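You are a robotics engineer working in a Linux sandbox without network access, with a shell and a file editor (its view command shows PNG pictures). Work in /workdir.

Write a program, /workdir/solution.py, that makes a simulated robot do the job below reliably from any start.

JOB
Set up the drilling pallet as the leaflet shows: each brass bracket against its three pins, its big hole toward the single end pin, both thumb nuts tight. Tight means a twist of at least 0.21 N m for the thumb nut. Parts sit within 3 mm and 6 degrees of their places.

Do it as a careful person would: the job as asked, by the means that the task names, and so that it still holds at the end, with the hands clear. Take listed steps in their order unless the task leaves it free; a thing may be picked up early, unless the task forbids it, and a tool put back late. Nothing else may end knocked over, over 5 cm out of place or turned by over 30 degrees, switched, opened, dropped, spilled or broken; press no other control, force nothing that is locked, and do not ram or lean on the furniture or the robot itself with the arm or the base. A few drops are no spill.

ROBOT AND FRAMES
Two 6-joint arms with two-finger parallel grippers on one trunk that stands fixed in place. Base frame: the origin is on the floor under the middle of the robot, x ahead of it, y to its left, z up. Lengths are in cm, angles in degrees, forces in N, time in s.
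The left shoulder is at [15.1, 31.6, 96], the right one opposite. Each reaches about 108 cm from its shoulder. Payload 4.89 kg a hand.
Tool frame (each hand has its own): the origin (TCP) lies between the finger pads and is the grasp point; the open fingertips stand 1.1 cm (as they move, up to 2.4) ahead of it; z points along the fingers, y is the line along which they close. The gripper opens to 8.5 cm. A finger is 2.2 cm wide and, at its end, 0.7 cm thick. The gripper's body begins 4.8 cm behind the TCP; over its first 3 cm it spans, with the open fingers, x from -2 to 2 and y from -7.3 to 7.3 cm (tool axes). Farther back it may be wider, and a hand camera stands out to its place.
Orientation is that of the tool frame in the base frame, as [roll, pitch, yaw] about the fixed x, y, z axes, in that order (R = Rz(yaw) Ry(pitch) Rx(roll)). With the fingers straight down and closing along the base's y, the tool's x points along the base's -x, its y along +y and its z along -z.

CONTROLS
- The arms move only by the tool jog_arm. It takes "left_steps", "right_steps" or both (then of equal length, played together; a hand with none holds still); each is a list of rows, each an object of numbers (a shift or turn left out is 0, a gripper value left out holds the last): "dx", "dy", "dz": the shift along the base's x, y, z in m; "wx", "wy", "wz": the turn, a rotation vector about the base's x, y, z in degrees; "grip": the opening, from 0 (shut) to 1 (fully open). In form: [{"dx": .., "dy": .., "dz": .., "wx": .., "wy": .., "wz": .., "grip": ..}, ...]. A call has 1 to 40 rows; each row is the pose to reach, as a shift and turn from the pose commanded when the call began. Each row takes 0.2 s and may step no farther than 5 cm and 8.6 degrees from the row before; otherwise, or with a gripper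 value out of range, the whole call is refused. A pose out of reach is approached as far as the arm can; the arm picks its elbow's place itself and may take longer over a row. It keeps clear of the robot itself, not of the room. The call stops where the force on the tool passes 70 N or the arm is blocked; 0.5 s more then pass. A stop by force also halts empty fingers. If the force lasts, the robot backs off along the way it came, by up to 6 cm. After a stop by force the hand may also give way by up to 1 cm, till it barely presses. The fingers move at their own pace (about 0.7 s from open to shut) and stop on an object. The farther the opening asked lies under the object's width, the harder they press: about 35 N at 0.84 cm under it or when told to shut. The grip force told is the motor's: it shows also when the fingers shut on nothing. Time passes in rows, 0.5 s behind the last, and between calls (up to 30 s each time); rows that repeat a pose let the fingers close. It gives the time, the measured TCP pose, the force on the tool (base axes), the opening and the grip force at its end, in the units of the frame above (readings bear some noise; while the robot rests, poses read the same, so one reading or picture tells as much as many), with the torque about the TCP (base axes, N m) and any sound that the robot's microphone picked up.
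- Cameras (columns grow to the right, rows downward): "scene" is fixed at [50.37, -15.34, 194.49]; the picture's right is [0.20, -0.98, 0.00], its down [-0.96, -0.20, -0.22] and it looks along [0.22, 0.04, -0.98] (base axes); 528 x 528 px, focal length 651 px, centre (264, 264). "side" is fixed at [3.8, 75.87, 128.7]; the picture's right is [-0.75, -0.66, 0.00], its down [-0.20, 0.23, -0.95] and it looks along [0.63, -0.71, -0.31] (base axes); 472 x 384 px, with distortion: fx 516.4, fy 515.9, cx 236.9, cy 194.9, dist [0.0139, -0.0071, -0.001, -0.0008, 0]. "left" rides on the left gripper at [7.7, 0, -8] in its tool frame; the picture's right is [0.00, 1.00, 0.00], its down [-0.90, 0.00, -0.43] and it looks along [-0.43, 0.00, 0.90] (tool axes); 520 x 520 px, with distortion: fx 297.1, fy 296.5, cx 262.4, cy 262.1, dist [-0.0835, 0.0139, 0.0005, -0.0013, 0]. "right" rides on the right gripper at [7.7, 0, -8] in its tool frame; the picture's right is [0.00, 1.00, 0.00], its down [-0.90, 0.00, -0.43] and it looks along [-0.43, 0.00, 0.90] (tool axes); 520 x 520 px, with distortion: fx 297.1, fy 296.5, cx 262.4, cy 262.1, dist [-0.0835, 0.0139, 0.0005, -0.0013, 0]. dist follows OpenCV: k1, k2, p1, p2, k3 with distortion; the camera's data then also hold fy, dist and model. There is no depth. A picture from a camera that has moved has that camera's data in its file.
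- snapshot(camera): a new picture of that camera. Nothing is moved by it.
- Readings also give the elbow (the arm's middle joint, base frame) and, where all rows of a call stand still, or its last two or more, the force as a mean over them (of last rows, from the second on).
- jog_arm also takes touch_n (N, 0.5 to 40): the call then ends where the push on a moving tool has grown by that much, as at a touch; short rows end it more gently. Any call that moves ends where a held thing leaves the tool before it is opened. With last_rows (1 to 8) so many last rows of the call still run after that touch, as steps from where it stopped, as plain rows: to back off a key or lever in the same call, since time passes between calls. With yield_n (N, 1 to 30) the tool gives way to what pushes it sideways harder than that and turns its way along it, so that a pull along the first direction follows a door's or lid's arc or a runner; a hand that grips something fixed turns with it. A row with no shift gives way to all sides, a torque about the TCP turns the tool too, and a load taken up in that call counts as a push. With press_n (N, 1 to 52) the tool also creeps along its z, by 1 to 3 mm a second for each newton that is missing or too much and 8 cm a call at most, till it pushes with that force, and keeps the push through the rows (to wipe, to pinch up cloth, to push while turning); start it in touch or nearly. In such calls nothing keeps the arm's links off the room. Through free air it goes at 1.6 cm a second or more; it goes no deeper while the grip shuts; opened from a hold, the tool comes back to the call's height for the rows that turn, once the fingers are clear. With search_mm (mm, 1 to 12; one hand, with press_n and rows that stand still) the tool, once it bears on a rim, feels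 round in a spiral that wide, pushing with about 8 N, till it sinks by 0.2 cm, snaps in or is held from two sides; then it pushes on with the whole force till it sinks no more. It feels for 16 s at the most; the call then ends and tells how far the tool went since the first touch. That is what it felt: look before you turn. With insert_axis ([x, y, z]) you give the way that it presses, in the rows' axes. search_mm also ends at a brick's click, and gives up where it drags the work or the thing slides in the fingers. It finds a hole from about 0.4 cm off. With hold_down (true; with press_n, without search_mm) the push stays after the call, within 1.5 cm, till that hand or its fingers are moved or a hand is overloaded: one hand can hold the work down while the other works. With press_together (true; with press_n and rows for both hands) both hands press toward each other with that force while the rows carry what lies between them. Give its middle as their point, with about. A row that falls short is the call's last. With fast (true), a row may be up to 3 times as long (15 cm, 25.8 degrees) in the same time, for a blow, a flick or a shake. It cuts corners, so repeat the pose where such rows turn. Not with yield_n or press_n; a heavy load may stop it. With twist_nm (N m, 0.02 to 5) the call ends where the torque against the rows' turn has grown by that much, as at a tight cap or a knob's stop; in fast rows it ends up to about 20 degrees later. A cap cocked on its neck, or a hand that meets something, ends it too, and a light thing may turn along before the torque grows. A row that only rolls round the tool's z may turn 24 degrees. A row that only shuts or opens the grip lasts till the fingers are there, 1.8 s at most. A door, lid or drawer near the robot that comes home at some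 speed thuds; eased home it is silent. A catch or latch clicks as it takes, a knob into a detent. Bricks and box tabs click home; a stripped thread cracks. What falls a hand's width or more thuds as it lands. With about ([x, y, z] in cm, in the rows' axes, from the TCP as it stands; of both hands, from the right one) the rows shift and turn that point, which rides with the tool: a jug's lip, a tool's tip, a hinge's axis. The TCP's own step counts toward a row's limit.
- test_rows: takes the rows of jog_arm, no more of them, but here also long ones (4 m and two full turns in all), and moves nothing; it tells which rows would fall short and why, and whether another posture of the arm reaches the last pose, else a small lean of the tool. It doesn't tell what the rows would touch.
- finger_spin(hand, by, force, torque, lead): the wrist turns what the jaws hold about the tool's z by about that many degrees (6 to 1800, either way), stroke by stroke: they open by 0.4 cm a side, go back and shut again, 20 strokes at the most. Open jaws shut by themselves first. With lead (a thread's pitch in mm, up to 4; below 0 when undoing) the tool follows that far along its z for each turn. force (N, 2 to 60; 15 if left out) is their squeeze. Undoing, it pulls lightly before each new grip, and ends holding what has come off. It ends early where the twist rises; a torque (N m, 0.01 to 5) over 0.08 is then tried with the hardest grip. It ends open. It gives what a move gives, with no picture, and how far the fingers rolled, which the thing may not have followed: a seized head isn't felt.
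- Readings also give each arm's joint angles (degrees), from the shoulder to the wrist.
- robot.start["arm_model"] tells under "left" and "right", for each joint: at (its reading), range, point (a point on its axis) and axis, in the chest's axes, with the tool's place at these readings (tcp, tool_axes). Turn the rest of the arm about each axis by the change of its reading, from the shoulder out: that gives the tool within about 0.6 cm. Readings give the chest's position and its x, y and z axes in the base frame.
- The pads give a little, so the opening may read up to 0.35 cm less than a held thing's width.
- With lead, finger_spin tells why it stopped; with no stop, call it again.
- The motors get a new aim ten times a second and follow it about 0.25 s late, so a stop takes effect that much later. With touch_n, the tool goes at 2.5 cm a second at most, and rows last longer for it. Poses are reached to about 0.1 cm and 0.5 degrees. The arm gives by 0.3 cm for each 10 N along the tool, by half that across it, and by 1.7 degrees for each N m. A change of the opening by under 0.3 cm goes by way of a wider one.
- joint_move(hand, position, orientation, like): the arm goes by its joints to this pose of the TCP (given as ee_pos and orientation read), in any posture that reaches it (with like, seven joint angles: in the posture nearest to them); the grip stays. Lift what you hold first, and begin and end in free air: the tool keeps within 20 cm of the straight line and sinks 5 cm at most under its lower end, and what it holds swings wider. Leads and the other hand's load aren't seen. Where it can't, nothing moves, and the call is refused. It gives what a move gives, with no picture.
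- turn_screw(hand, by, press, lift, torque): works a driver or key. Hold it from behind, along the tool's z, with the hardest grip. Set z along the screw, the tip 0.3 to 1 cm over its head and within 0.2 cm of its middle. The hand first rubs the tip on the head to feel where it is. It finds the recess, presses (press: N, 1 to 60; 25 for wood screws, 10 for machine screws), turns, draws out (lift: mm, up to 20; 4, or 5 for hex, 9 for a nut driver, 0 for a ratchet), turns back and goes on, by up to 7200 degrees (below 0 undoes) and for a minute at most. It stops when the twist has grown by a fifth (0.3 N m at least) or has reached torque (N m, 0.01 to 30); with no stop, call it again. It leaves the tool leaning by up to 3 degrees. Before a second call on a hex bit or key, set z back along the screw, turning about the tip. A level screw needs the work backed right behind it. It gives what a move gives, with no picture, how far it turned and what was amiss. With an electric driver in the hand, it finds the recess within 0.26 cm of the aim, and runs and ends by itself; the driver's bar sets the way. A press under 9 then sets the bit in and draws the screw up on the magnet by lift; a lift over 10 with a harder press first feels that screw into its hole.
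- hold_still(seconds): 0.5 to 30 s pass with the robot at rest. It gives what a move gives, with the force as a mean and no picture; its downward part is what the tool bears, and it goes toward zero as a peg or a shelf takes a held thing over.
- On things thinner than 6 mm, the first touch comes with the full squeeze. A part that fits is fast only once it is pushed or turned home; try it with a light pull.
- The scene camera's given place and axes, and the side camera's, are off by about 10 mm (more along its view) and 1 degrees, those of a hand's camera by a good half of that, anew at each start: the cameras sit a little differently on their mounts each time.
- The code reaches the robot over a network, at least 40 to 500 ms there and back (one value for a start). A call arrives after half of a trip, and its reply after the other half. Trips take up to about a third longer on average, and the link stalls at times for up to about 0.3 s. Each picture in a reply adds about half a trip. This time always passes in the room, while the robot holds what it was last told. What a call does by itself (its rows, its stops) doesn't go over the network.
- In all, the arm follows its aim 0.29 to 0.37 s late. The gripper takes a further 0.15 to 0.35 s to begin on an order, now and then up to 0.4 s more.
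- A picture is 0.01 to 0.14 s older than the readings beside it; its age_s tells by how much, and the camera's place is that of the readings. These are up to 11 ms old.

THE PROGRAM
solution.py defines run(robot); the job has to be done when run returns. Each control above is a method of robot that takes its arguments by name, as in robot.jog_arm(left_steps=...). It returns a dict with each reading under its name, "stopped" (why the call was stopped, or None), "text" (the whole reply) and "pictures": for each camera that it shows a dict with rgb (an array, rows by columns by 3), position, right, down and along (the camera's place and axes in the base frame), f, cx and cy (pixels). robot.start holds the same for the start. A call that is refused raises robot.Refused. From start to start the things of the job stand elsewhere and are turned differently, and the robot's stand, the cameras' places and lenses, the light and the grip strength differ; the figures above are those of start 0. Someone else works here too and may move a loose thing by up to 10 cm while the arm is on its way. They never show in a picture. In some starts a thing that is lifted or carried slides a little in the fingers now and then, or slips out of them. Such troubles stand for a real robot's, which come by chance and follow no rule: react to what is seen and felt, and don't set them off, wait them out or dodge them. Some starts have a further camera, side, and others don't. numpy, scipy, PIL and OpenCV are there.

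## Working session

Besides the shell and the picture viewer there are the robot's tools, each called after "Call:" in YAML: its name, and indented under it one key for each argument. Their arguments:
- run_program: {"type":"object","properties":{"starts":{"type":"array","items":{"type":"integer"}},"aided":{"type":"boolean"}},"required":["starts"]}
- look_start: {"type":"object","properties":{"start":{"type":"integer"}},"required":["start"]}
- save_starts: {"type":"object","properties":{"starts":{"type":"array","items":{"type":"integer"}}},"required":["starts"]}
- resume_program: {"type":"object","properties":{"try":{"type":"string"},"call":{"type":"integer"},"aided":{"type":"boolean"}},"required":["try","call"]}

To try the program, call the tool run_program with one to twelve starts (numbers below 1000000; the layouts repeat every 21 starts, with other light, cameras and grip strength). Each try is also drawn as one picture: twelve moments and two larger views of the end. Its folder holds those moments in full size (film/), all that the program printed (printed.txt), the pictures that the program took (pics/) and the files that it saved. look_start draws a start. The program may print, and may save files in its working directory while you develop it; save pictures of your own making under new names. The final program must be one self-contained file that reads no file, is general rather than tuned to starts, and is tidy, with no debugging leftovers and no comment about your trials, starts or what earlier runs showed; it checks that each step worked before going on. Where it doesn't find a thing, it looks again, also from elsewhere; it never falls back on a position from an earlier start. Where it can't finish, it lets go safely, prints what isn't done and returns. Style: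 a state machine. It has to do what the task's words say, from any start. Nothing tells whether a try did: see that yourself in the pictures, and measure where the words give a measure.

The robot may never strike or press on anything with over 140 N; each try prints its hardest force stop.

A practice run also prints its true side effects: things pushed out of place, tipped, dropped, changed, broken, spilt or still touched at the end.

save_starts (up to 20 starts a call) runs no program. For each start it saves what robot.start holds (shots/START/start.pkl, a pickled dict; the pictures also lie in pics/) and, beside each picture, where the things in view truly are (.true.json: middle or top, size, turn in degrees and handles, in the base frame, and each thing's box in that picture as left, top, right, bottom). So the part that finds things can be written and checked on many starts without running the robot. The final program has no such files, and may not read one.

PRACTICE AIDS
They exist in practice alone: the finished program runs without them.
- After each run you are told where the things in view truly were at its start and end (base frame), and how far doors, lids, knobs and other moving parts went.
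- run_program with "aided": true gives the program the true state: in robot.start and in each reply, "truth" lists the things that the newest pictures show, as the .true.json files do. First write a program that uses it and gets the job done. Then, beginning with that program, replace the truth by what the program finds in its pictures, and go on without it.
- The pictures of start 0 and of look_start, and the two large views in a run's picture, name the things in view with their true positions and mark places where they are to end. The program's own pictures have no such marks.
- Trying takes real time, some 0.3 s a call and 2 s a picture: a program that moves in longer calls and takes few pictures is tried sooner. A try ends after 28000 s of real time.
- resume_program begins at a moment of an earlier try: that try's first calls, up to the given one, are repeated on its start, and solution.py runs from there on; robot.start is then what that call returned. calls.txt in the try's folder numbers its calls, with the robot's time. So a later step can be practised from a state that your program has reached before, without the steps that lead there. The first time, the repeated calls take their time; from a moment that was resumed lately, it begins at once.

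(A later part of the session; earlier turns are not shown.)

```bash
cd /workdir && cat src/b_vision.py
```

```text
# ---------------------------------------------------------------- pictures

EDGE_BINS = 12


def ramp(values, low, high):
    return np.clip((values - low) / (high - low), 0, 1).astype(np.float32)


def sampled(image, pixels, border=0.0):
    grid = np.asarray(pixels, np.float32)
    flat = grid if grid.ndim == 3 else grid.reshape(1, -1, 2)
    values = cv2.remap(image, flat, None, cv2.INTER_LINEAR, borderValue=[border] * 4)
    return values.reshape(grid.shape[:-1] + image.shape[2:])


def disc(radius):
    return cv2.getStructuringElement(cv2.MORPH_ELLIPSE, (2 * int(radius) + 1,) * 2)


def blobs(mask):
    return cv2.findContours(mask.astype(np.uint8), cv2.RETR_EXTERNAL, cv2.CHAIN_APPROX_NONE)[0]


def told_pose(picture):
    """The camera's pose as the picture gives it."""
    pose = shift(*picture["position"])
    axes = np.column_stack([picture[name] for name in ("right", "down", "along")])
    pose[:3, :3] = Rotation.from_matrix(axes).as_matrix()
    return pose


class View:
    """A picture with its camera. Where hidden is set, the robot is in the way."""

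    def __init__(self, picture):
        self.rgb = np.asarray(picture["rgb"], np.float32)
        self.pose = told_pose(picture)
        self.focal = np.array([picture["f"], picture.get("fy", picture["f"])])
        self.centre = np.array([picture["cx"], picture["cy"]]) - 0.5
        self.lens = np.array(picture.get("dist", np.zeros(5)), float)
        self.hidden = np.zeros(self.rgb.shape[:2], np.float32)
        self.picture, self.smaller = picture, {}

    def reduced(self, factor):
        """The same view with fewer pixels."""
        if factor <= 1:
            return self
        if factor not in self.smaller:
            view = self.smaller[factor] = View(self.picture)
            view.rgb, view.hidden = (cv2.resize(image, None, None, 1 / factor, 1 / factor, cv2.INTER_AREA)
                                     for image in (self.rgb, self.hidden))
            view.focal, view.centre = self.focal / factor, (self.centre + 0.5) / factor - 0.5
        self.smaller[factor].pose = self.pose
        return self.smaller[factor]

    def without(self, things):
        """The same view, blind to the edges of these things, given as (shape, pose)."""
        view = View(self.picture)
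        view.pose, view.hidden = self.pose, self.hidden.copy()
        for shape, pose in things:
            outline = Trace(self, shape, pose, things)
            strokes = outline.across[:, ::-1] * (1, -1) * max(shape.radius / 30, 0.1) * self.scale(pose[:3, 3])
            ends = np.stack([outline.pixels - strokes, outline.pixels + strokes], 1)
            cv2.polylines(view.hidden, np.round(ends * 8).astype(np.int32), False, 1, 3, shift=3)
        return view

    @property
    def eye(self):
        return self.pose[:3, 3]

    def project(self, points):
        local = (np.asarray(points) - self.eye) @ self.pose[:3, :3]
        depth = np.maximum(local[..., 2], norm(local[..., :2], axis=-1) / 3 + 1e-6)
        x, y = local[..., 0] / depth, local[..., 1] / depth
        k1, k2, p1, p2, k3 = self.lens
        r = x * x + y * y
        gain = 1 + r * (k1 + r * (k2 + r * k3))
        bent = (x * gain + 2 * p1 * x * y + p2 * (r + 2 * x * x),
                y * gain + 2 * p2 * x * y + p1 * (r + 2 * y * y))
        return np.stack(bent, -1) * self.focal + self.centre

    def on_level(self, pixels, height):
        """Where the rays through these pixels meet a level plane."""
        bent = (np.reshape(pixels, (-1, 1, 2)) - self.centre) / self.focal
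        flat = cv2.undistortPoints(bent, np.eye(3), self.lens)[:, 0]
        rays = np.c_[flat, np.ones(len(flat))] @ self.pose[:3, :3].T
        return self.eye + rays * ((height - self.eye[2]) / np.minimum(rays[:, 2:], -0.05))

    def scale(self, point):
        """Pixels per cm at a point."""
        return self.focal[0] / norm(point - self.eye)

    def shows(self, pixels):
        return sampled(self.hidden, pixels, 1.0) < 0.1

    def silhouette(self, bodies, margin=0):
        """The pixels covered by convex bodies, each given by its corners."""
        mask = np.zeros(self.hidden.shape, np.uint8)
        for corners in bodies:
            hull = cv2.convexHull(np.round(self.project(corners) * 8).astype(np.int32))
            cv2.fillConvexPoly(mask, hull, 1, shift=3)
        return cv2.dilate(mask, disc(margin)) > 0

    def covered_by(self, shape, pose, margin=0):
        return self.silhouette([placed(pose, solid.corners) for solid in shape.solids], margin)

    @cached_property
    def grey(self):
        return self.rgb.mean(2)

    @cached_property
    def gradients(self):
        tone = cv2.GaussianBlur(np.sqrt(self.rgb + 10) * 24, (0, 0), 0.6)
        return [cv2.Scharr(tone, -1, *order, scale=1 / 32) for order in ((1, 0), (0, 1))]

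    @cached_property
    def edge_maps(self):
        """For each direction, how clearly an edge runs across it near each pixel."""
        gx, gy = self.gradients
        xx, xy, yy = (gx * gx).mean(2), (gx * gy).mean(2), (gy * gy).mean(2)
        floor = cv2.dilate(xx + yy, disc(1)) + 30
        maps = []
        for angle in np.arange(EDGE_BINS) * 2 * np.pi / EDGE_BINS:
            along = np.maximum((xx - yy) * np.cos(angle) + 2 * xy * np.sin(angle), 0)
            clear = (along ** 3 / ((xx + yy + 1e-3) ** 2 * floor)).astype(np.float32) * (self.hidden < 0.2)
            maps.append(cv2.GaussianBlur(cv2.dilate(clear, disc(1)), (0, 0), 0.8))
        return np.array(maps)

    @cached_property
    def tints(self):
        """How well each pixel fits each colour, judged against the bench's own colour."""
        red, green, blue = np.log(cv2.GaussianBlur(self.rgb, (0, 0), 0.7) + 12).transpose(2, 0, 1)
        warm, yellow = red - green, green - blue
        woody = (warm > 0.03) & (warm < 0.35) & (yellow > 0.17) & (yellow < 0.55) & (green > 4.3)
        if woody.mean() < 0.02:
            woody[:] = True
        bench_warm, bench_yellow, bench_light = (np.median(c[woody]) for c in (warm, yellow, green))
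        warm, yellow, light = warm - bench_warm, yellow - bench_yellow, green - bench_light
        pale = ramp(-(warm + yellow), 0.12, 0.24)
        tints = {"red": ramp(warm, 0.2, 0.4), "blue": ramp(-(warm + yellow), 0.65, 0.9)}
        plain = (1 - tints["red"]) * (1 - tints["blue"])
        tints["brass"] = np.maximum(ramp(yellow - 1.2 * warm, 0.08, 0.2) * ramp(yellow, -0.2, -0.1),
                                    ramp(light, 0.25, 0.35) * ramp(yellow - 1.2 * warm, -0.08, 0.02)) * plain
        plain *= 1 - tints["brass"]
        tints["black"] = np.maximum(ramp(-light, 0.7, 1.0), pale * ramp(-light, 0.15, 0.5)) * plain
        tints["grey"] = np.maximum(pale * plain, tints["black"])
        tints["steel"] = np.maximum(pale, ramp(-light, 0.3, 0.6)) * plain
        tints["white"] = pale * plain * ramp(light, -0.45, -0.25)
        tints["bench"] = plain * (1 - tints["grey"])
        return tints


# ---------------------------------------------------------------- fitting shapes to pictures

@dataclass
class Fit:
    pose: np.ndarray
    edges: float = 0.0  # share of the outline that lies on edges of the picture
    holes: float = 0.0  # the same for the holes alone
    colour: float = 0.0  # share of the silhouette that has the shape's colour
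    seen: float = 0.0  # share of the outline that nothing hides

    @property
    def score(self):
        return self.edges * (0.4 + 0.6 * min(self.colour / 0.8, 1)) * min(self.seen / 0.3, 1)


def freedom(shifts=(), turns=()):
    """The ways a pose may change; the length of each vector is the change to be expected."""
    return np.array([np.r_[v, 0, 0, 0] for v in shifts] + [np.r_[0, 0, 0, v] for v in turns]).T


SLIDING = freedom((X, Y), [10 * Z])
TUMBLING = freedom((X, Y, Z), (15 * X, 15 * Y, 15 * Z))


class Trace:
    """The outline of a shape as one view would show it."""

    def __init__(self, view, shape, pose, blockers=(), whole=False):
        points, normals, contour, hole = shape.outline(placed(inv(pose), view.eye))
        points, normals = placed(pose, points), normals @ pose[:3, :3].T
        pixels = view.project(points)
        seen = view.shows(pixels) | whole
        for other, where in blockers:
            back = inv(where)
            seen &= ~other.cuts(placed(back, view.eye), placed(back, points), 0.995)
        self.view, self.seen = view, seen.mean()
        self.points, self.pixels, self.contour, self.hole = (
            values[seen] for values in (points, pixels, contour, hole))
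        self.motion = np.stack([view.project(self.points + 0.01 * axis) - self.pixels
                                for axis in (X, Y, Z)], -1) * 100
        tangents = np.cross(normals[seen], self.points - view.eye)
        across = unit(np.einsum("nij,nj->ni", self.motion, tangents))[:, ::-1] * (1, -1)
        outward = np.einsum("ni,nij,nj->n", across, self.motion, normals[seen])
        self.across = across * np.sign(outward)[:, None]
        self.weights = np.where(self.contour, 1.0, np.where(self.hole, 0.7, 0.35))

    def nearest_edges(self, reach):
        """For each point, the way in pixels to the likeliest edge, and how clear that is."""
        if not len(self.pixels):
            return np.zeros(0), np.zeros(0)
        way = np.arange(-reach - 1, reach + 1.01, 0.5)
        line = self.pixels[:, None] + way[:, None] * self.across[:, None]
        gx, gy = (sampled(gradient, line) for gradient in self.view.gradients)
        nx, ny = self.across.T[:, :, None, None]
        across = np.sqrt(((gx * nx + gy * ny) ** 2).mean(2))
        along = np.sqrt(((gx * ny - gy * nx) ** 2).mean(2))[:, 2:-2]
        before, peak, after = across[:, :-4], across[:, 2:-2], across[:, 4:]
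        crest = (peak >= across[:, 1:-3]) & (peak >= across[:, 3:-1]) & (peak > 1.5 * along)
        merit = crest * peak / (peak + 15) * np.exp(-(way[2:-2] / reach) ** 2)
        best = np.arange(len(line)), merit.argmax(1)
        bend = np.maximum(2 * peak[best] - before[best] - after[best], 1e-3)
        offsets = way[2:-2][best[1]] + np.clip((after[best] - before[best]) / (2 * bend), -0.5, 0.5)
        return offsets, crest[best] * ramp(peak[best], 2.0, 6.0)


def judged(views, shape, pose, blockers=()):
    """How well the views agree with a shape in this pose."""
    hits, weights, holes, colours, seen = [], [], [], [], []
    for view in views:
        outline = Trace(view, shape, pose, blockers)
        offsets, clear = outline.nearest_edges(1.5)
        slack = 0.5 + 0.02 * view.scale(pose[:3, 3])
        hits.append(clear * ramp(abs(offsets), 2 * slack, slack))
        weights.append(outline.weights)
        holes.append(outline.hole)
        seen.append(outline.seen)
        if len(outline.points) > 2:
            inside = view.covered_by(shape, pose) & view.silhouette([outline.points]) & (view.hidden == 0)
            colours.extend(view.tints[shape.tint][inside])
    hits, weights, holes = map(np.concatenate, (hits, weights, holes))
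    if not colours:
        return Fit(pose)
    return Fit(pose, np.average(hits, weights=weights), hits[holes].sum() / max(holes.sum(), 1),
               float(np.mean(colours)), max(seen))


def refined(views, shape, pose, free, blockers=(), reaches=(3, 2.5, 2, 1.5, 1.5)):
    """Moves a pose, in the ways that are free, until its outline lies on the pictures' edges."""
    moved = np.zeros(free.shape[1])
    for reach in reaches:
        pivot = placed(pose, shape.middle)
        rows, offsets, weights = [], [], []
        for view in views:
            outline = Trace(view, shape, pose, blockers)
            offset, clear = outline.nearest_edges(reach)
            pull = np.einsum("ni,nij->nj", outline.across, outline.motion)
            rows.append(np.c_[pull, np.radians(np.cross(outline.points - pivot, pull))] @ free)
            offsets.append(offset)
            weights.append(clear * outline.weights)
        rows, offsets, weights = map(np.concatenate, (rows, offsets, weights))
        step = np.zeros_like(moved)
        for _ in range(5):
            trust = weights / (1 + ((offsets - rows @ step) / (0.4 * reach)) ** 2)
            step = np.linalg.solve(rows.T * trust @ rows + np.eye(len(step)),
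                                   rows.T @ (trust * offsets) - moved)
        moved += step
        change = free @ step
        pose = shift(*(pivot + change[:3])) @ turn(change[3:]) @ shift(*-pivot) @ pose
    return judged(views, shape, pose, blockers)


def matches(views, shape, attitudes, middles, blockers=()):
    """Scores the shape's outline for each attitude (rows) at each place of its middle."""
    centre = middles.mean(0)
    scores = np.zeros((len(attitudes), len(middles)))
    for view in views:
        origin = np.round(view.project(centre)).astype(int)
        spots = np.round(view.project(middles) - view.project(centre)).astype(int).clip(-90, 90)
        low, size = spots.min(0), np.ptp(spots, axis=0) + 1
        span = int(min(1.6 * shape.radius * view.scale(centre), 250)) + 6
        window = np.float32([[1, 0, span - origin[0] - low[0]], [0, 1, span - origin[1] - low[1]]])
        layers = [*view.edge_maps, cv2.GaussianBlur(view.tints[shape.tint], (0, 0), 1)]
        layers = np.array([cv2.warpAffine(layer * (1 - view.hidden), window, tuple(size + 2 * span))
                           for layer in layers])
        patches = sliding_window_view(layers, size[::-1], axis=(1, 2))
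        inset = np.clip(0.2 * view.scale(centre), 1.5, 3)
        for row, attitude in enumerate(attitudes):
            outline = Trace(view, shape, shift(*centre) @ attitude @ shift(*-shape.middle), blockers, whole=True)
            rim, outward = outline.pixels[outline.contour], outline.across[outline.contour] * inset
            if len(rim) < 5:
                continue
            bins = np.round(heading(outline.across) / 180 * EDGE_BINS).astype(int) % EDGE_BINS
            layer = np.r_[bins, np.full(2 * len(rim), EDGE_BINS)]
            pixels = np.vstack([outline.pixels, rim - outward, rim + outward]) - origin + span
            u, v = np.round(pixels).astype(int).clip(0, 2 * span).T
            weight = np.r_[outline.weights / outline.weights.sum(), np.repeat([0.5, -0.25], len(rim)) / len(rim)]
            total = np.tensordot(weight.astype(np.float32), patches[layer, v, u], 1)
            scores[row] += total[spots[:, 1] - low[1], spots[:, 0] - low[0]]
    return scores / len(views)


def search_pitch(shape):
    """The size of a pixel, in cm, that will do to find a shape."""
    return min(shape.radius / 24, 0.2)


def coarse_views(views, shape, place):
    return [view.reduced(round(view.scale(place) * search_pitch(shape))) for view in views]


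def searched(views, shape, attitudes, middles, free, blockers=(), tries=3):
    """The best fits, in order, among the given attitudes and places of the shape's middle."""
    coarse = coarse_views(views, shape, middles[0])
    scores = matches(coarse, shape, attitudes, middles, blockers if free is SLIDING else ())
    fits = []
    for row in np.argsort(-scores.max(1))[:tries]:
        middle = middles[scores[row].argmax()]
        near = middles[norm(middles - middle, axis=1) < 0.5]
        middle = near[matches(coarse, shape, [attitudes[row]], near, blockers).argmax()]
        pose = shift(*middle) @ attitudes[row] @ shift(*-shape.middle)
        pose = refined(coarse, shape, pose, free, blockers, (2.5, 2, 1.5)).pose
        fits.append(refined(views, shape, pose, free, blockers))
    return sorted(fits, key=lambda fit: -fit.score)


def attitude_of(pose):
    return shift(*-pose[:3, 3]) @ pose


def found_near(views, shape, pose, reach, yaws=(0,), blockers=()):
    """The best fit of a shape that may have slid by reach, and turned by one of the yaws."""
    offsets = lattice((-reach, -reach, 0), (reach, reach, 0), search_pitch(shape)).reshape(-1, 3)
    attitudes = [turn(yaw * Z) @ attitude_of(pose) for yaw in yaws]
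    return searched(views, shape, attitudes, placed(pose, shape.middle) + offsets, SLIDING, blockers)[0]


def found_slab(view, shape, tint, level):
    """Finds the pallet or the rack, whose frame lies at that level, as a patch of colour."""
    slab = shape.solids[0].corners
    size, top = np.ptp(slab, axis=0)[:2], level + slab[:, 2].max()
    scale = view.focal[0] / (view.eye[2] - top)
    mask = cv2.morphologyEx((view.tints[tint] > 0.5).astype(np.uint8), cv2.MORPH_CLOSE, disc(0.7 * scale))
    mask = ndimage.binary_fill_holes(mask).astype(np.uint8)
    fits = []
    for blob in blobs(cv2.morphologyEx(mask, cv2.MORPH_OPEN, disc(size[1] * scale / 6))):
        ground = view.on_level(blob, top)[:, :2].astype(np.float32)
        centre, sides, yaw = cv2.minAreaRect(ground)
        if np.all(abs(np.sort(sides)[::-1] / size - 1) < 0.35):
            pose = shift(*centre, level) @ turn((yaw + 90 * (sides[0] < sides[1])) * Z)
            fits.append(found_near([view], shape, pose, 2.5, range(-8, 9, 2)))
    return max(fits, key=lambda fit: fit.score, default=Fit(np.eye(4)))


def found_leaflet(view, middle):
    """Finds the leaflet by its lower edge: paper behind it, bench before it and at its ends."""
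    ground = lattice((0, -55, 0), (50, 55, 0), 0.5)[:, :, 0]
    pattern = np.ones((10, 92), np.float32)
    pattern[4:, 4:-4] = -1
    best, pose = -np.inf, None
    for yaw in range(-45, 46):
        frame = shift(*middle) @ turn(yaw * Z)
        wood = sampled(view.tints["bench"], view.project(placed(frame, ground)), 0.5)
        votes = cv2.matchTemplate(wood - 0.5, pattern, cv2.TM_CCORR)
        i, j = np.unravel_index(votes.argmax(), votes.shape)
        if votes[i, j] > best:
            best, pose = votes[i, j], frame @ shift(*ground[i + 3, j + 45])
    return pose if best > 0.2 * pattern.size else None


def stances(kind, rest, pitch):
    """The attitudes that look different, as a part lying in one way is turned on the spot."""
    axis = rest[2, :3]
    alike = np.sum(kind.twins[:, :3, :3] @ axis @ axis > 0.999)
    return [turn(yaw * Z) @ rest for yaw in np.arange(0, 360 / alike if alike < 4 else 1, pitch)]


def leanings(kind, attitude):
    """The attitudes that look different, as a part is tipped from this one in any direction."""
    found, known = [], np.zeros((0, 4, 4))
    tips = [(0, 0)] + [(tip, way) for tip, pitch in ((12, 60), (24, 30), (38, 30), (52, 30)) for way in range(0, 360, pitch)]
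    for (tip, way), yaw in product(tips, (0, -10, 10)):
        leaning = turn(tip * turn(way * Z)[:3, 0]) @ turn(yaw * Z) @ attitude
        if np.all(norm(known - leaning, axis=(1, 2)) > 0.23):
            found.append(leaning)
            known = np.vstack([known, [leaning @ attitude_of(twin) for twin in kind.twins]])
    return found


def resting_height(shape, attitude):
    """The height of a shape's middle over what it lies on."""
    return -placed(attitude, shape.corners - shape.middle)[:, 2].min()


def bush_pixels(view, pallet, reach):
    """The centres of the pallet's dark bushes in a picture, by the bushes' numbers."""
    pitch, rim = 0.1, 13
    half = np.array([15 + reach, 7 + reach, 0])
    ground = lattice(-half, half, pitch)[:, :, 0]
    pixels = view.project(placed(pallet, ground))
    spot = norm(lattice((-rim, -rim), (rim, rim), 1), axis=-1) * pitch > BUSH_RADIUS
    likeness = cv2.matchTemplate(sampled(view.grey, pixels), spot.astype(np.float32), cv2.TM_CCOEFF_NORMED)
    likeness = np.pad(likeness, rim).clip(0) * cv2.erode(view.shows(pixels).astype(np.uint8), disc(9))
    cells = np.round((BUSHES + half)[:, :2] / pitch).astype(int)
    wide, far = cv2.dilate(likeness, disc(4)), int(reach / pitch)
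    votes = sum(wide[i - far:i + far + 1, j - far:j + far + 1] ** 2 for i, j in cells)
    cells += np.array(np.unravel_index(cv2.blur(votes, (3, 3)).argmax(), votes.shape)) - far
    spokes, radii = circle((0, 0, 0), 1, pitch=0.13)[0], np.arange(0.75, 1.2, 0.01)
    found = {}
    for number, (i, j) in enumerate(cells):
        around = np.s_[i - 6:i + 7, j - 6:j + 7]
        if likeness[around].max() < 0.55:
            continue
        centre = ground[around].reshape(-1, 3)[likeness[around].argmax()]
        for _ in range(3):
            rays = view.project(placed(pallet, centre + spokes[:, None] * radii[:, None]))
            rise = ndimage.gaussian_filter1d(sampled(view.grey, rays), 4, order=1, mode="nearest")
            ring = least_squares(lambda c, edge: spokes[:, :2] @ c[:2] + c[2] - edge, [0, 0, BUSH_RADIUS],
                                 loss="cauchy", f_scale=0.02, args=[radii[rise.argmax(1)]])
            centre = centre + (*ring.x[:2], 0)
        if np.mean(abs(ring.fun) < 0.05) > 0.7 and abs(ring.x[2] - BUSH_RADIUS) < 0.09:
            found[number] = view.project(placed(pallet, centre))
    return found


def nudge(change):
    return shift(*change[:3]) @ turn(change[3:6])


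def adjusted(shots, mount, pallet):
    """Corrects a hand camera's mount and the pallet's pose together. Each shot is a view, the
    tool's pose and the bushes found. Also gives the error that remains, in pixels."""
    def changed(change):
        return mount @ nudge(change), shift(*change[6:9]) @ pallet @ turn(change[9] * Z)

    def errors(change):
        camera, plate = changed(change)
        gaps = []
        for view, tool, bushes in shots:
            view.pose = tool @ camera
            gaps += list(view.project(placed(plate, BUSHES[list(bushes)])) - list(bushes.values()))
        return np.r_[0.3 * change[:6], np.ravel(gaps)]

    result = least_squares(errors, least_squares(errors, np.zeros(10)).x, loss="cauchy", f_scale=0.5)
    return *changed(result.x), np.mean(abs(errors(result.x)[6:]))


def aligned(view, seeming, pallet):
    """Corrects a fixed camera's pose, from where the pallet seems to be and where it is."""
    seeming = refined([view], PALLET, seeming, freedom((X, Y, 2 * Z), (X, Y, Z))).pose
    told, pixels = view.pose, view.project(placed(seeming, PALLET.corners))

    def errors(change):
        view.pose = told @ nudge(change)
        return np.r_[0.5 * change, (view.project(placed(pallet, PALLET.corners)) - pixels).ravel()]

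    return told @ nudge(least_squares(errors, np.zeros(6)).x)
```

```bash
cd /workdir && cat src/c_arm.py src/d_plan.py
```

```text
# ---------------------------------------------------------------- the hand and the room it needs

FULL_OPENING = 8.5
PAD_HALF, PAD_LENGTH = 1.1, 3.75
DOWN = turn(180 * Y)


def tip_ahead(opening):
    """How far the fingertips stand ahead of the TCP; they swing forward as they shut."""
    return np.sqrt(5.75 ** 2 - (opening / 2 - 0.57) ** 2) - 3.3


@lru_cache(maxsize=None)
def hand(narrow, wide):
    """The fingers, knuckles and body in the tool frame, as the opening goes from narrow to wide."""
    tip, inner, outer = tip_ahead(narrow), narrow / 2, wide / 2
    fingers = [box(both(half), (s * inner, s * (outer + thick)), (tip - 4.0, tip - short))
               for s in (1, -1) for half, thick, short in ((PAD_HALF, 0.75, 0), (0.75, 1.3, 0.65))]
    knuckles = [box(both(half), (s * (inner + near), s * min(outer + far, 7.5)), (tip - back, tip - front))
                for s in (1, -1) for half, near, far, front, back in (
                    (1.35, 0.4, 3.1, 4.0, 5.5), (1.95, 0, 1.3, 3.9, 7.0),
                    (1.35, -inner / 2, 3.9, 5.5, 7.0), (1.95, -inner, 5.3, 7.0, 11.0))]
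    body = [box(both(3.0), both(3.8), (-9, -4.8)), box((-5.3, 4.5), both(4.5), (-30, -8.5)),
            box((4.5, 10.3), both(1.6), (-12, -7.8))]
    return Shape("black", fingers, pitch=0.45), Shape("black", knuckles, pitch=0.8), Shape("black", body, pitch=2.2)


class Relief:
    """A height map of the bench with what stands on it, as (shape, pose) pairs."""
    PITCH = 0.1
    HALF = np.array([45, 70])

    def __init__(self, centre, level, things):
        self.level, self.low = level, centre[:2] - self.HALF
        self.size = (2 * self.HALF / self.PITCH).astype(int)
        self.maps = {0: np.full(self.size, level, np.float32)}
        for shape, pose in things:
            for solid in shape.solids:
                self.add(solid, pose)

    def cells(self, points):
        return np.round((points[..., :2] - self.low) / self.PITCH).astype(int).clip(0, self.size - 1)

    def add(self, solid, pose):
        cells = self.cells(placed(pose, solid.corners))
        low, high = cells.min(0), cells.max(0)
        planes = solid.planes @ inv(pose)
        beyond = (self.low + lattice(low, high, 1) * self.PITCH) @ planes[:, :2].T + planes[:, 3]
        up = planes[:, 2] >= 0
        top = (-beyond[..., up] / (planes[up, 2] + 1e-9)).min(-1)
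        foot = (-beyond[..., ~up] / (planes[~up, 2] - 1e-9)).max(-1)
        patch = self.maps[0][low[0]:high[0] + 1, low[1]:high[1] + 1]
        np.maximum(patch, top, out=patch, where=top > foot, casting="unsafe")

    def heights(self, points, margin=0):
        """The greatest height within the margin round each point."""
        reach = round(margin / self.PITCH)
        if reach not in self.maps:
            self.maps[reach] = cv2.dilate(self.maps[0], disc(reach))
        cells = self.cells(points)
        return self.maps[reach][cells[..., 0], cells[..., 1]]

    def room(self, poses, points, margin):
        """How far a body made of these points could sink from each pose."""
        rooms = [np.zeros(0)]
        for first in range(0, len(poses), 500):
            some = poses[first:first + 500]
            there = points @ some[:, :3, :3].transpose(0, 2, 1) + some[:, None, :3, 3]
            rooms.append((there[..., 2] - self.heights(there, margin)).min(1))
        return np.concatenate(rooms)

    def hand_room(self, poses, narrow, wide, margin=0.1):
        """How far the hand could sink from each pose of the tool."""
        fingers, knuckles, body = hand(round(narrow, 1), round(min(wide, FULL_OPENING), 1))
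        return np.minimum.reduce([self.room(poses, fingers.skin, margin),
                                  self.room(poses, knuckles.skin, margin) - 0.2,
                                  self.room(poses, body.skin, 1.5) - 0.7])


# ---------------------------------------------------------------- the arms

HAND_LENGTH, WRIST_LINK, SIDE_OFFSET, FULL_STRETCH = 24.2, 9.97, 13.33, 81.2
WRIST_ROLL = 168
WRIST_HEIGHT = 14
CARRY_HEIGHT = 1.8
TOUCH = 6
PRESS_DOWN = {"press_n": 8, "insert_axis": [0, 0, -1]}
THREAD_PITCH_MM = 1.25


class Trouble(Exception):
    """A step did not work."""


class Arm:
    def __init__(self, robot, side):
        self.robot, self.side = robot, side
        self.inward = 1 if side == "right" else -1
        self.shoulder = np.add(robot.start["chest position"], robot.start["arm_model"][side]["point"][0])
        self.home = shift(42, -46 * self.inward, 100) @ DOWN
        self.bias = np.zeros(3)
        self.reply = robot.start
        self.mount = inv(self.pose) @ told_pose(robot.start["pictures"][side])
        self.calibrated = False

    def reading(self, name):
        return self.reply[f"{self.side}_{name}"]

    @property
    def pose(self):
        pose = shift(*(self.bias + self.reading("ee_pos")))
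        pose[:3, :3] = Rotation.from_euler("xyz", self.reading("orientation"), degrees=True).as_matrix()
        return pose

    @property
    def opening(self):
        return self.reading("opening")

    def wrist(self, places, directions):
        """For places of the TCP and directions of the fingers: the way from the shoulder to the
        end of the forearm, and the direction of the link that follows it."""
        centre = places - HAND_LENGTH * directions - self.shoulder
        offset = self.inward * SIDE_OFFSET
        swing = np.radians(heading(centre)) - np.arcsin((offset / norm(centre[..., :2], axis=-1)).clip(-1, 1))
        across = np.stack([-np.sin(swing), np.cos(swing), 0 * swing], -1)
        link = unit(np.cross(directions, across))
        return centre - WRIST_LINK * link - offset * across, link

    def roll(self, poses):
        """The angle of the last joint."""
        link = self.wrist(poses[..., :3, 3], poses[..., :3, 2])[1]
        return -heading(np.einsum("...i,...ij->...j", -link, poses[..., :3, :3]))

    def strain(self, poses, level, lift=0.0):
        """How awkward each pose is, with a lift from it; infinite where it is out of reach."""
        low, high = (self.wrist(poses[:, :3, 3] + rise * Z, poses[:, :3, 2])[0] for rise in (0, lift))
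        spare = FULL_STRETCH - np.maximum(norm(low, axis=1), norm(high, axis=1))
        roll = abs(self.roll(poses)) / WRIST_ROLL
        possible = (spare > 0) & (roll < 1) & (self.shoulder[2] + low[:, 2] > level + WRIST_HEIGHT)
        return np.where(possible, 0.5 * roll ** 2 + 0.5 * ramp(spare, 2, 0), np.inf)

    def jog(self, poses, opening=None, **options):
        """Leads the tool through the poses. Tells whether something stopped it."""
        start, rows = self.pose, []
        for pose in rows_along([start, poses[0]], 4.8, 8.4)[:-1] + list(poses):
            change = np.r_[(pose - start)[:3, 3] / 100, turn_of(pose @ inv(start))].round(6)
            rows.append(dict(zip(("dx", "dy", "dz", "wx", "wy", "wz"), change.tolist())))
            if opening is not None:
                rows[-1]["grip"] = float(np.clip(opening / FULL_OPENING, 0, 1))
        self.reply = self.robot.jog_arm(**{f"{self.side}_steps": rows}, **options)
        return self.reply["stopped"] is not None

    def grip(self, opening):
        self.jog([self.pose], opening)

    def slide(self, way, step=2.0, **options):
        """Moves straight without turning. Tells whether something stopped it."""
        shares = steps(0, 1, max(step / max(norm(way), step), 1 / 38))[1:]
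        return self.jog([shift(*(share * way)) @ self.pose for share in [*shares, 1]], **options)

    def sink(self, target):
        """Lines up over the target and goes down to it, ready to stop at a touch."""
        height = max((self.pose - target)[2, 3], 0.1)
        rises = steps(0, height, max(0.5, height / 30))[::-1]
        return self.jog([shift(z=rise) @ target for rise in [*rises, 0]], touch_n=TOUCH)

    def line(self, target):
        """Closely spaced poses up to the target, the way round that the last joint allows."""
        ends = np.array([self.pose, target])
        rolls = self.roll(ends)
        length = max(norm((ends[1] - ends[0])[:3, 3]), 20 * norm((ends[1] - ends[0])[:3, 2]), np.ptp(rolls) / 4, 1)
        share = steps(0, 1, 0.5 / length)
        blend = np.c_[1 - share, share]
        directions, places = unit(blend @ ends[:, :3, 2]), blend @ ends[:, :3, 3]
        places[:, :2] += HAND_LENGTH * (directions - blend @ ends[:, :3, 2])[:, :2]
        link = self.wrist(places, directions)[1]
        across = Rotation.from_rotvec(directions * (blend @ rolls)[:, None], degrees=True).apply(-link)
        poses = np.tile(np.eye(4), (len(share), 1, 1))
        poses[:, :3] = np.stack([across, np.cross(directions, across), directions, places], -1)
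        return poses

    def travel(self, target, relief, opening=None, load=None):
        """Goes to the target, over whatever is in the way. The load is given by points in the
        tool frame."""
        path = self.line(target)
        openings = sorted([self.opening, self.opening if opening is None else opening])
        room = relief.hand_room(path, *openings, margin=1.5)
        if load is not None:
            room = np.minimum(room, relief.room(path, load, 1.5))
        need = ndimage.maximum_filter1d(path[:, 2, 3] - room + (3.0 if load is None else CARRY_HEIGHT), 9)
        need = np.maximum(need, path[:, 2, 3])
        need = np.minimum(np.maximum.accumulate(need), np.maximum.accumulate(need[::-1])[::-1])
        index = np.arange(len(need))
        path[:, 2, 3] = (need - 0.6 * abs(index - index[:, None])).max(1)
        legs = [rows_along(leg, 4.5 if load is None else 3.0)
                for leg in ([self.pose, path[0]], path, [path[-1], target])]
        rows = [pose for leg in legs if leg for pose in leg + leg[-1:]]
        for first in range(0, len(rows), 38):
            if self.jog(rows[first:first + 38], opening):
                raise Trouble(f"the {self.side} arm was {self.reply['stopped'].split(';')[0]}")
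        if norm((self.pose - target)[:3, 3]) > 0.8 or norm(turn_of(target @ inv(self.pose))) > 3:
            raise Trouble(f"the {self.side} arm fell short")

    def settle(self, target, point=(0, 0, 0), slack=0.05, sag=0.3):
        """Makes up for small errors until a point of the tool is over its place at the target."""
        for _ in range(5):
            pose = self.pose
            turned = norm(turn_of(target @ inv(pose))) > 0.6
            error = placed(target, point) - placed(pose, point)
            if not turned and norm(error[:2]) < slack and abs(error[2]) < sag:
                return
            goal = target if turned else shift(*error) @ pose
            self.jog(rows_along([pose, goal], 1.5) + [goal])

    def spin(self, angle, torque):
        """Screws on what is between the fingers. Tells whether the twist rose to the torque."""
        self.reply = self.robot.finger_spin(hand=self.side, by=angle, force=20, torque=torque,
                                            lead=float(np.copysign(THREAD_PITCH_MM, angle)))
        return "rose to the torque" in (self.reply["stopped"] or "")

    def look(self):
        view = View(self.robot.snapshot(camera=self.side)["pictures"][self.side])
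        view.pose = self.pose @ self.mount
        fingers, knuckles, body = hand(*[round(self.opening, 1)] * 2)
        solids = fingers.solids + knuckles.solids + body.solids[:1]
        view.hidden[:] = view.silhouette([placed(self.pose, solid.corners) for solid in solids], 3)
        return view


def rows_along(path, step, angle=8.0):
    """Evenly spaced poses along a path, no farther apart than a row may go."""
    path = np.array(path)
    turns = Rotation.from_matrix(path[:, :3, :3])
    angles = np.degrees((turns[1:] * turns[:-1].inv()).magnitude())
    lengths = norm(np.diff(path[:, :3, 3], axis=0), axis=1)
    total = np.r_[0, np.cumsum(np.maximum(lengths / step, angles / angle) + 1e-9)]
    marks = steps(0, total[-1], 1)[1:]
    if total[-1] < 0.01:
        return []
    rows = np.tile(np.eye(4), (len(marks), 1, 1))
    rows[:, :3, :3] = Slerp(total, turns)(marks).as_matrix()
    rows[:, :3, 3] = np.column_stack([np.interp(marks, total, values) for values in path[:, :3, 3].T])
    return list(rows)


# ---------------------------------------------------------------- planning a carry

STEEPEST = 60
HOVER = 5.0
SET_DOWN_COST = 5.0
OPEN_TO_TAKE, OPEN_TO_LEAVE = 0.8, 0.4


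def fingertip_places(shape, faces, attitude):
    """Where the fingertips may lie to pinch these faces, and how poor a hold each place gives."""
    low, high = np.array([faces.xs, (0, 0), faces.zs]).T
    across, along = attitude[:3, 0], attitude[:3, 2]
    corners = np.array([(x, 0, z + 0.1) for x in steps(np.floor(low[0]) - 2, np.ceil(high[0]) + 2, 0.125)
                        for z in steps(np.floor(low[2]) - 2, np.ceil(high[2]), 0.25)])
    tips = corners + PAD_HALF * abs(across) * (-np.sign(along[0].round(6)), 0, 1)

    def covered(points, half, back, front):
        u, v = (points @ axis - (tips @ axis)[:, None] for axis in (across, along))
        return (abs(u) < half) & (v > back) & (v < front)

    squares = lattice(low + (0.05, 0, 0.05), high - (0.05, 0, 0.05), 0.1).reshape(-1, 3)
    touched = covered(squares, PAD_HALF, 1 - PAD_LENGTH, 0)
    area = np.maximum(touched.sum(1), 1)
    centres = touched @ squares / area[:, None]
    skin, middle = (placed(inv(faces.frame), points) for points in (shape.skin, shape.middle))
    wider = skin[abs(skin[:, 1]) > faces.width / 2 + 0.05]
    good = ((area >= min(40, 0.7 * len(squares))) & ~covered(skin[::5], 2.2, -20, -4.2).any(1)
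            & ~covered(wider, PAD_HALF + 0.2, -20, 0.2).any(1))
    costs = (faces.cost + np.maximum(min(len(squares), 120) / area - 1, 0) + 0.4 * norm(centres - middle, axis=1)
             + abs((centres - tips) @ across) + 0.3 * abs((tips - centres) @ along - 0.8))
    return tips[good], costs[good]


@lru_cache(maxsize=None)
def grasps(kind):
    """The ways to hold a part: poses of the tool in its frame, the widths held, and their costs."""
    poses, widths, costs = [], [], []
    for faces in kind.faces:
        known = np.zeros((0, 3, 3))
        for pitch, spin in product(sorted(np.r_[-165:-60:15, -60:60:5, 60:181:15], key=abs), (0, 180)):
            attitude = turn(pitch * Y) @ DOWN @ turn(spin * Z)
            if np.all(norm(known - (faces.frame @ attitude)[:3, :3], axis=(1, 2)) > 0.01):
                known = np.vstack([known, (kind.twins @ faces.frame @ attitude)[:, :3, :3]])
                for tip, cost in zip(*fingertip_places(kind.shape, faces, attitude)):
                    poses.append(faces.frame @ shift(*tip) @ attitude @ shift(z=-tip_ahead(faces.width)))
                    widths.append(faces.width)
                    costs.append(cost)
    return np.array(poses), np.array(widths), np.array(costs)


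class Access:
    """What it costs one arm to use each grasp on a part in a given pose."""

    def __init__(self, arm, relief, kind, pose, gap=OPEN_TO_TAKE, steepest=STEEPEST, failed=()):
        self.relief, self.gap = relief, gap
        self.grasps, self.widths, _ = grasps(kind)
        self.twins = pose @ kind.twins
        leans = slant(-np.einsum("kij,gj->gki", self.twins[:, :3, :3], self.grasps[:, :3, 2]))
        grasp, twin = np.nonzero(leans < steepest + 0.1)
        tools = self.twins[twin] @ self.grasps[grasp]
        tips = tools[:, 2, 3] + tools[:, 2, 2] * tip_ahead(self.widths[grasp]) - PAD_HALF * abs(tools[:, 2, 0])
        keep = (abs(tools[:, 2, 1]) < 0.6) & (tips > relief.level)
        grasp, twin, tools = grasp[keep], twin[keep], tools[keep]
        self.costs = np.full(leans.shape, np.inf)
        self.costs[grasp, twin] = (arm.strain(tools, relief.level, HOVER) + (leans[grasp, twin] / 30) ** 2
                                   + leans[grasp, twin] / 100 + 8 * abs(tools[:, 2, 1]))
        for tool in failed:
            self.costs[grasp, twin] += 3 * ramp(norm((tools - tool) * (1, 1, 1, 0.3), axis=(1, 2)), 0.8, 0.2)
        self.checked = np.zeros(len(leans), bool)

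    def check(self, numbers):
        """Adds the cost of lacking room to these grasps, and gives their costs."""
        new = numbers[~self.checked[numbers]]
        self.checked[new] = True
        for width in np.unique(self.widths[new]):
            alike = new[self.widths[new] == width]
            for margin, cost in ((0.1, np.inf), (0.3, 0.7), (0.6, 0.3)):
                row, twin = np.nonzero(np.isfinite(self.costs[alike]))
                tools = self.twins[twin] @ self.grasps[alike[row]]
                tight = self.relief.hand_room(tools, width, width + self.gap, margin) < 0.05
                self.costs[alike[row[tight]], twin[tight]] += cost
        return self.costs[numbers].min(1)

    def twin(self, number):
        return self.twins[self.costs[number].argmin()]


@dataclass
class Carry:
    """A way to take a part from the pose start and leave it in the pose end."""
    cost: float = np.inf
    arm: Arm = None
    grasp: np.ndarray = None
    width: float = 0.0
    start: np.ndarray = None
    end: np.ndarray = None
    seats: bool = False


def cheapest(carries):
    return min(carries, key=lambda carry: carry.cost, default=Carry())


def best_carry(kind, taking, leaving, extra=0.0):
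    """The best carry between two poses, whose accesses are given by arm."""
    poses, widths, costs = grasps(kind)
    best = Carry()
    for arm in [arm for arm in taking if arm in leaving]:
        take, leave = taking[arm], leaving[arm]
        bounds = extra + costs + take.costs.min(1) + leave.costs.min(1)
        order = np.argsort(bounds)
        for first in range(0, len(order), 30):
            some = order[first:first + 30]
            some = some[bounds[some] < best.cost]
            if not len(some):
                break
            totals = extra + costs[some] + leave.check(some)
            totals[np.isfinite(totals)] += take.check(some[np.isfinite(totals)])
            if totals.min() < best.cost:
                n = some[totals.argmin()]
                best = Carry(totals.min(), arm, poses[n], widths[n], take.twin(n), leave.twin(n))
    return best


def lying_at(shape, attitude, place):
    """The pose of a shape that lies in this attitude at a place on the bench."""
    return shift(*(place + resting_height(shape, attitude) * Z)) @ attitude @ shift(*-shape.middle)


def next_carry(arms, relief, kind, pose, seat, place, failed):
    """The first carry on a part's way to its seat, or else to the free place. Where no one grasp
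    serves for both ends, the way leads over the free place, to change the hand or the grasp or to
    turn the part over. Poses of the tool in which a grasp has failed are shunned."""
    def access(where, *limits, **options):
        return {arm: Access(arm, relief, kind, where, *limits, **options) for arm in arms}

    def stops_for(rests):
        return [access(lying_at(kind.shape, stance, place)) for rest in rests for stance in stances(kind, rest, 30)]

    def onward(start, goals):
        return cheapest(best_carry(kind, start, goal, cost) for cost, goal in goals)

    start, stops = access(pose, failed=failed), []
    if seat is None:
        return onward(start, [(SET_DOWN_COST * (rest is not UPRIGHT), stop)
                              for rest in kind.rests for stop in stops_for([rest])])
    goals = [(0.0, access(shift(z=kind.drop) @ seat, OPEN_TO_LEAVE, 10 if kind is NUTS else STEEPEST))]
    best = onward(start, goals)
    if best.arm:
        best.end, best.seats = shift(z=-kind.drop) @ best.end, True
    for rests in (kind.rests[:1], kind.rests[1:], []):
        if best.cost < min([cost for cost, _ in goals], default=np.inf) + SET_DOWN_COST:
            break
        stops += stops_for(rests)
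        goals = [(onward(stop, goals).cost + SET_DOWN_COST, stop) for stop in stops]
        goals = [(cost, stop) for cost, stop in goals if cost < np.inf]
        stops = [stop for stop in stops if all(stop is not goal for _, goal in goals)]
        best = cheapest([best, onward(start, goals)])
    return best


def put_down_pose(arm, relief, shape, held, place):
    """The pose in which a part, as it is held, is most easily put down at a place."""
    attitude = attitude_of(arm.pose @ held)
    poses = np.array([lying_at(shape, turn(yaw * Z) @ attitude, place) for yaw in range(0, 360, 15)])
    tools = poses @ inv(held)
    costs = (np.minimum(arm.strain(tools, relief.level, HOVER), 99) + norm(tools - arm.pose, axis=(1, 2)) / 10
             + 5 * (relief.hand_room(tools, arm.opening, arm.opening + OPEN_TO_LEAVE, 0.6) < -0.5))
    return poses[costs.argmin()]


@lru_cache(maxsize=None)
def view_attitudes():
    leans = [shift()] + [turn(lean * turn(way * Z)[:3, 0]) for lean in range(10, 51, 10) for way in range(0, 360, 20)]
    return np.array([lean @ turn(yaw * Z) @ DOWN for lean in leans for yaw in range(0, 360, 20)])


def viewpoint(arm, relief, spot, distance, wish):
    """The cost and the pose of the tool at which its camera best looks at a spot. The wish
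    gives costs for poses of the tool and for directions from the spot to the camera."""
    poses = shift(*spot) @ view_attitudes() @ shift(*-placed(arm.mount, distance * Z))
    toward = -(poses @ arm.mount)[:, :3, 2]
    sight = spot + toward[:, None] * steps(2.5, distance, 0.5)[:, None]
    costs = (arm.strain(poses, relief.level) + (slant(-poses[:, :3, 2]) / 60) ** 2 + wish(poses, toward)
             + abs(arm.roll(poses) - arm.roll(arm.pose)) / 400
             + 3 * (relief.heights(sight, 0.6) > sight[..., 2]).any(1))
    costs[slant(toward) > 55] = np.inf
    costs[np.isfinite(costs)] += np.where(
        relief.hand_room(poses[np.isfinite(costs)], 0, FULL_OPENING, 1.5) > 2, 0, np.inf)
    return costs.min(), poses[costs.argmin()]
```

```bash
cd /workdir && cat src/e_bench.py
```

```text
# ---------------------------------------------------------------- what is known of the bench

CLUTTER_HEIGHT = 9
SURE = 0.5  # the score from which a fit is believed
IN_PLACE = 0.35
AREA_HALF, TILE_HALF = 9, 3


def apart(shape, pose, other):
    """The farthest that a point of a shape lies from where it would be in the other pose."""
    return norm(placed(pose, shape.corners) - placed(other, shape.corners), axis=1).max()


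def best_of(fits):
    return max(fits, key=lambda fit: fit.score, default=Fit(shift()))


@dataclass(eq=False)
class Part:
    kind: Kind
    pose: np.ndarray
    racked: bool = False

    @property
    def middle(self):
        return placed(self.pose, self.kind.shape.middle)


def lies_flat(part, level):
    return any(rest[2, :3] @ (part.pose @ twin)[2, :3] > 0.99999
               and abs(part.middle[2] - level - resting_height(part.kind.shape, rest)) < 0.01
               for rest in part.kind.rests for twin in part.kind.twins)


@dataclass(eq=False)
class Seat:
    kind: Kind
    place: np.ndarray  # in the pallet's frame
    filled: bool = False


@dataclass(eq=False)
class Spot:
    """Something not recognised, between an eye and an outline on the bench."""
    eye: np.ndarray
    outline: np.ndarray
    large: bool = False
    looks: int = 0

    @property
    def middle(self):
        outline = self.at(1)
        return (outline.min(0) + outline.max(0)) / 2

    @property
    def shape(self):
        """The room that it may take up."""
        return Shape("grey", [Solid(np.vstack([self.outline, self.at(CLUTTER_HEIGHT)]))])

    def at(self, height):
        return self.outline + (self.eye - self.outline) * height / (self.eye - self.outline[0])[2]

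    def places(self, height, pitch):
        outline = self.at(height)
        margin = np.array([0.7, 0.7, 0])
        return lattice(outline.min(0) - margin, outline.max(0) + margin, pitch)[:, :, 0].reshape(-1, 3)


class Bench:
    def __init__(self, pallet):
        self.pallet = pallet
        self.rack = self.leaflet = self.outline = None
        self.rack_known, self.pallet_known = False, True
        self.parts = []
        self.spots, self.clutter = [], []  # the spots still to be looked at, and the others
        self.areas = []  # the places still to be searched for a missing part
        self.seats = [Seat(kind, turn(station * Z) @ place)
                      for kind in LEAFLET_ORDER for station in (0, 180) for place in kind.seats]

    @property
    def level(self):
        return self.pallet[2, 3] - PALLET_HEIGHT

    @property
    def middle(self):
        return self.pallet[:3, 3] - PALLET_HEIGHT * Z

    @property
    def stations(self):
        return list(placed(self.pallet, [(x, 0, 0) for x in both(AREA_HALF)]))

    @property
    def open_seats(self):
        return [seat for seat in self.seats if not seat.filled]

    def things(self, without=None):
        """The shapes and poses of all known things."""
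        things = [(PALLET, self.pallet), (RACK, self.rack), (PEGS, self.rack), (LEAFLET, self.leaflet)]
        things += [(seat.kind.shape, self.pallet @ seat.place)
                   for seat in self.seats if seat.filled and seat is not without]
        things += [(part.kind.shape, part.pose) for part in self.parts if part is not without]
        return [(shape, pose) for shape, pose in things if pose is not None]

    def around(self, place, without=None, reach=6):
        """The things that may hide something at this place."""
        return [(shape, pose) for shape, pose in self.things(without)
                if norm((placed(pose, shape.middle) - place)[:2]) < shape.radius + reach]

    def relief(self, without=None):
        unknown = [(spot.shape, shift()) for spot in self.spots + self.clutter if spot is not without]
        return Relief(self.middle, self.level, self.things(without) + unknown)

    def missing(self):
        """The kinds of which more parts are needed than are known to lie anywhere."""
        return [kind for kind in LEAFLET_ORDER
                if sum(seat.kind is kind for seat in self.open_seats) > sum(part.kind is kind for part in self.parts)]

    def inland(self, point):
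        """How far a point lies inside the bench's edge."""
        return cv2.pointPolygonTest(self.outline[:, :2].astype(np.float32), point[:2].tolist(), True)

    def sits(self, seat, pose):
        return min(apart(seat.kind.shape, pose @ twin, self.pallet @ seat.place) for twin in seat.kind.twins) < IN_PLACE

    def note(self, kind, pose):
        """Records a part that was found."""
        part = Part(kind, pose)
        seats = [seat for seat in self.open_seats if seat.kind is kind is not NUTS and self.sits(seat, pose)]
        if seats:
            seats[0].filled = True
        else:
            self.parts.append(part)
        self.clutter = [spot for spot in self.clutter
                        if spot.large or norm(spot.middle - part.middle) > kind.shape.radius + 2]

    # ---- the rack

    def sockets(self):
        """The kinds and poses of the parts that the rack can hold."""
        return ([(PINS, self.rack @ shift(x, y, 0.4)) for x, y in RACK_HOLES]
                + [(WASHERS, self.rack @ shift(x, y, 2.6)) for x, y in RACK_PEGS])

    def find_rack(self, view):
        fit = found_slab(view, RACK, "blue", self.level)
        if fit.score < 0.3:
            raise Trouble("the rack is not to be seen")
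        ways = [fit.pose, fit.pose @ turn(180 * Z)]
        if self.rack is None:
            rings = np.vstack([circle((x, y, 3.0), 0.8)[0] for x, y in RACK_PEGS])
            self.rack = min(ways, key=lambda way: sampled(view.grey, view.project(placed(way, rings))).mean())
        pose = min(ways, key=lambda way: norm((way - self.rack)[:3, 0]))
        if not self.rack_known or apart(RACK, pose, self.rack) > 1.0:
            self.rack, self.rack_known = pose, False
            self.parts = [part for part in self.parts if not part.racked]

    def read_rack(self, view):
        """Notes, from a close and slanting view, where the rack stands and what it holds."""
        fit = found_near([view], RACK, self.rack, 1.5, range(-4, 5, 2))
        if fit.score < 0.4:
            raise Trouble("the rack is not where it was seen")
        self.rack, self.rack_known = fit.pose, True
        for kind, pose in self.sockets():
            fit = refined([view], kind.shape, pose, 0.05 * SLIDING, self.around(pose[:3, 3]))
            trace("socket", kind.name, fit)
            if fit.edges > 0.42 and fit.colour > 0.22:
                self.parts.append(Part(kind, fit.pose, racked=True))

    # ---- things that lie on the bench

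    def survey(self, view):
        """Brings the loose things up to date from a picture of the whole bench."""
        self.leaflet = found_leaflet(view, self.middle)
        self.find_rack(view)
        odd = view.tints["bench"] < 0.5
        wood = ndimage.binary_opening(~odd, disc(0.6 * view.scale(self.middle)))
        self.outline = view.on_level(cv2.convexHull(max(blobs(wood), key=cv2.contourArea)), self.level)
        self.parts = [part for part in self.parts
                      if part.racked or odd[view.covered_by(part.kind.shape, part.pose)].mean() > 0.5]
        spots = self.unexplained(view)
        self.spots = [spot for spot in spots
                      if not spot.large and all(norm(spot.middle - old.middle) > 1 for old in self.clutter)]
        self.clutter = [spot for spot in spots if spot not in self.spots]
        grid = self.middle + lattice((-16, -32, 0), (16, 32, 0), 16).reshape(-1, 3)
        self.areas = self.stations + [placed(self.rack, RACK.middle)] + [
            place for place in sorted(grid, key=lambda place: norm(place - self.middle))[1:] if self.inland(place) > -4]

    def unexplained(self, view):
        """The spots of a view that no known thing accounts for."""
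        scale = view.scale(self.middle)
        odd = (view.tints["bench"] < 0.5) & ndimage.binary_erosion(view.silhouette([self.outline]), disc(3))
        for shape, pose in self.things() + [(kind.shape, pose) for kind, pose in self.sockets()]:
            odd &= ~view.covered_by(shape, pose, {LEAFLET: 1.2, PALLET: 0.25}.get(shape, 0.5) * scale)
        odd = ndimage.binary_opening(odd, np.ones((max(3, int(0.5 * scale)),) * 2))
        spots, cluttered = [], np.zeros_like(odd)
        for blob in sorted(blobs(ndimage.binary_dilation(odd)), key=cv2.contourArea, reverse=True):
            spot = Spot(view.eye, view.on_level(cv2.convexHull(blob), self.level))
            length = max(cv2.minAreaRect(spot.outline[:, :2].astype(np.float32))[1])
            spot.large = length > 19 or norm(spot.middle - self.middle) > 47 or cluttered[tuple(blob.T[::-1])].any()
            if spot.large:
                cluttered |= view.silhouette([spot.outline], 0.6 * scale)
            if spot.large or cv2.contourArea(blob) > 0.7 * scale ** 2 and self.inland(spot.middle) > 0:
                spots.append(spot)
        return spots

    def guess(self, spot, views, tumbled):
        """The kind and the fit of the missing part that most likely lies flat at a spot."""
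        blockers = self.around(spot.middle)
        found = [(None, Fit(shift()))]
        for kind in self.missing() if views else []:
            for rest in kind.rests if tumbled else [UPRIGHT]:
                middles = spot.places(resting_height(kind.shape, rest), search_pitch(kind.shape))
                found += [(kind, searched(views, kind.shape, stances(kind, rest, 10), middles, SLIDING, blockers)[0])]
        return max(found, key=lambda guess: guess[1].score)

    def free_place(self, part):
        """A clear place on the bench, handy for both arms, where a part can be set down."""
        relief = self.relief(without=part)
        clear = ndimage.distance_transform_edt(relief.maps[0] < self.level + 0.1) * relief.PITCH
        places = self.middle + lattice((-25, -35, 0), (0, 45, 0), 1.0).reshape(-1, 3)
        room = np.minimum(clear[tuple(relief.cells(places).T)], [self.inland(place) - 3 for place in places])
        costs = (-np.minimum(room, part.kind.shape.radius + 4) + 0.08 * norm(places[:, :2] - (72, -5), axis=1)
                 + 0.02 * norm(places - part.middle, axis=1))
        return places[costs.argmin()]

    # ---- parts that have fallen on or against something

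    def stray(self, kind, area, views):
        """The best fit of a part that lies anyhow in an area."""
        shape, things = kind.shape, self.around(area, reach=2 * AREA_HALF)
        views, relief = [view.without(things) for view in views], Relief(area, self.level, things)
        fits = []
        for middle, attitude in self.leads(kind, area, coarse_views(views, shape, area), relief):
            middles = middle + lattice((-0.9, -0.9, -1.2), (0.9, 0.9, 1.2), 0.15).reshape(-1, 3)
            blockers = self.around(middle)
            for fit in searched(views, shape, leanings(kind, attitude), middles, TUMBLING, blockers):
                skin = placed(fit.pose, shape.skin)
                sunk = np.any([skin[:, 2] < self.level - 0.25]
                              + [other.contains(placed(inv(pose), skin), 0.25) for other, pose in blockers], axis=0)
                if sunk.mean() < 0.08 and relief.room(fit.pose[None], shape.skin, 0.3)[0] < 0.4:
                    fits.append(fit)
            if best_of(fits).score > 0.75:
                break
        return best_of(fits)

    def leads(self, kind, area, views, relief):
        """The likeliest places and attitudes of a part in an area, roughly."""
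        found, half = [], np.array([TILE_HALF, TILE_HALF, 1.0])
        for tile in area + lattice(-2 * half, 2 * half, 2 * TILE_HALF)[:, :, 0].reshape(-1, 3):
            middles = lattice(tile - half, tile + half, 0.2).reshape(-1, 3)
            highest = relief.heights(middles, kind.shape.radius / 2) + 1.7
            for height in np.arange(self.level + 1.1, min(highest.max() + 1, self.level + 10), 2.1):
                slab = middles + (height - tile[2]) * Z
                for rest in kind.rests:
                    attitudes = stances(kind, rest, 15)
                    scores = matches(views, kind.shape, attitudes, slab) * (slab[:, 2] < highest)
                    row, column = np.unravel_index(scores.argmax(), scores.shape)
                    found.append((scores.max(), slab[column], attitudes[row]))
        leads = []
        for _, middle, attitude in sorted(found, key=lambda lead: -lead[0]):
            if all(norm(middle - place) + norm(attitude - other) > 1.2 for place, other in leads):
                leads.append((middle, attitude))
        return leads[:8]
```

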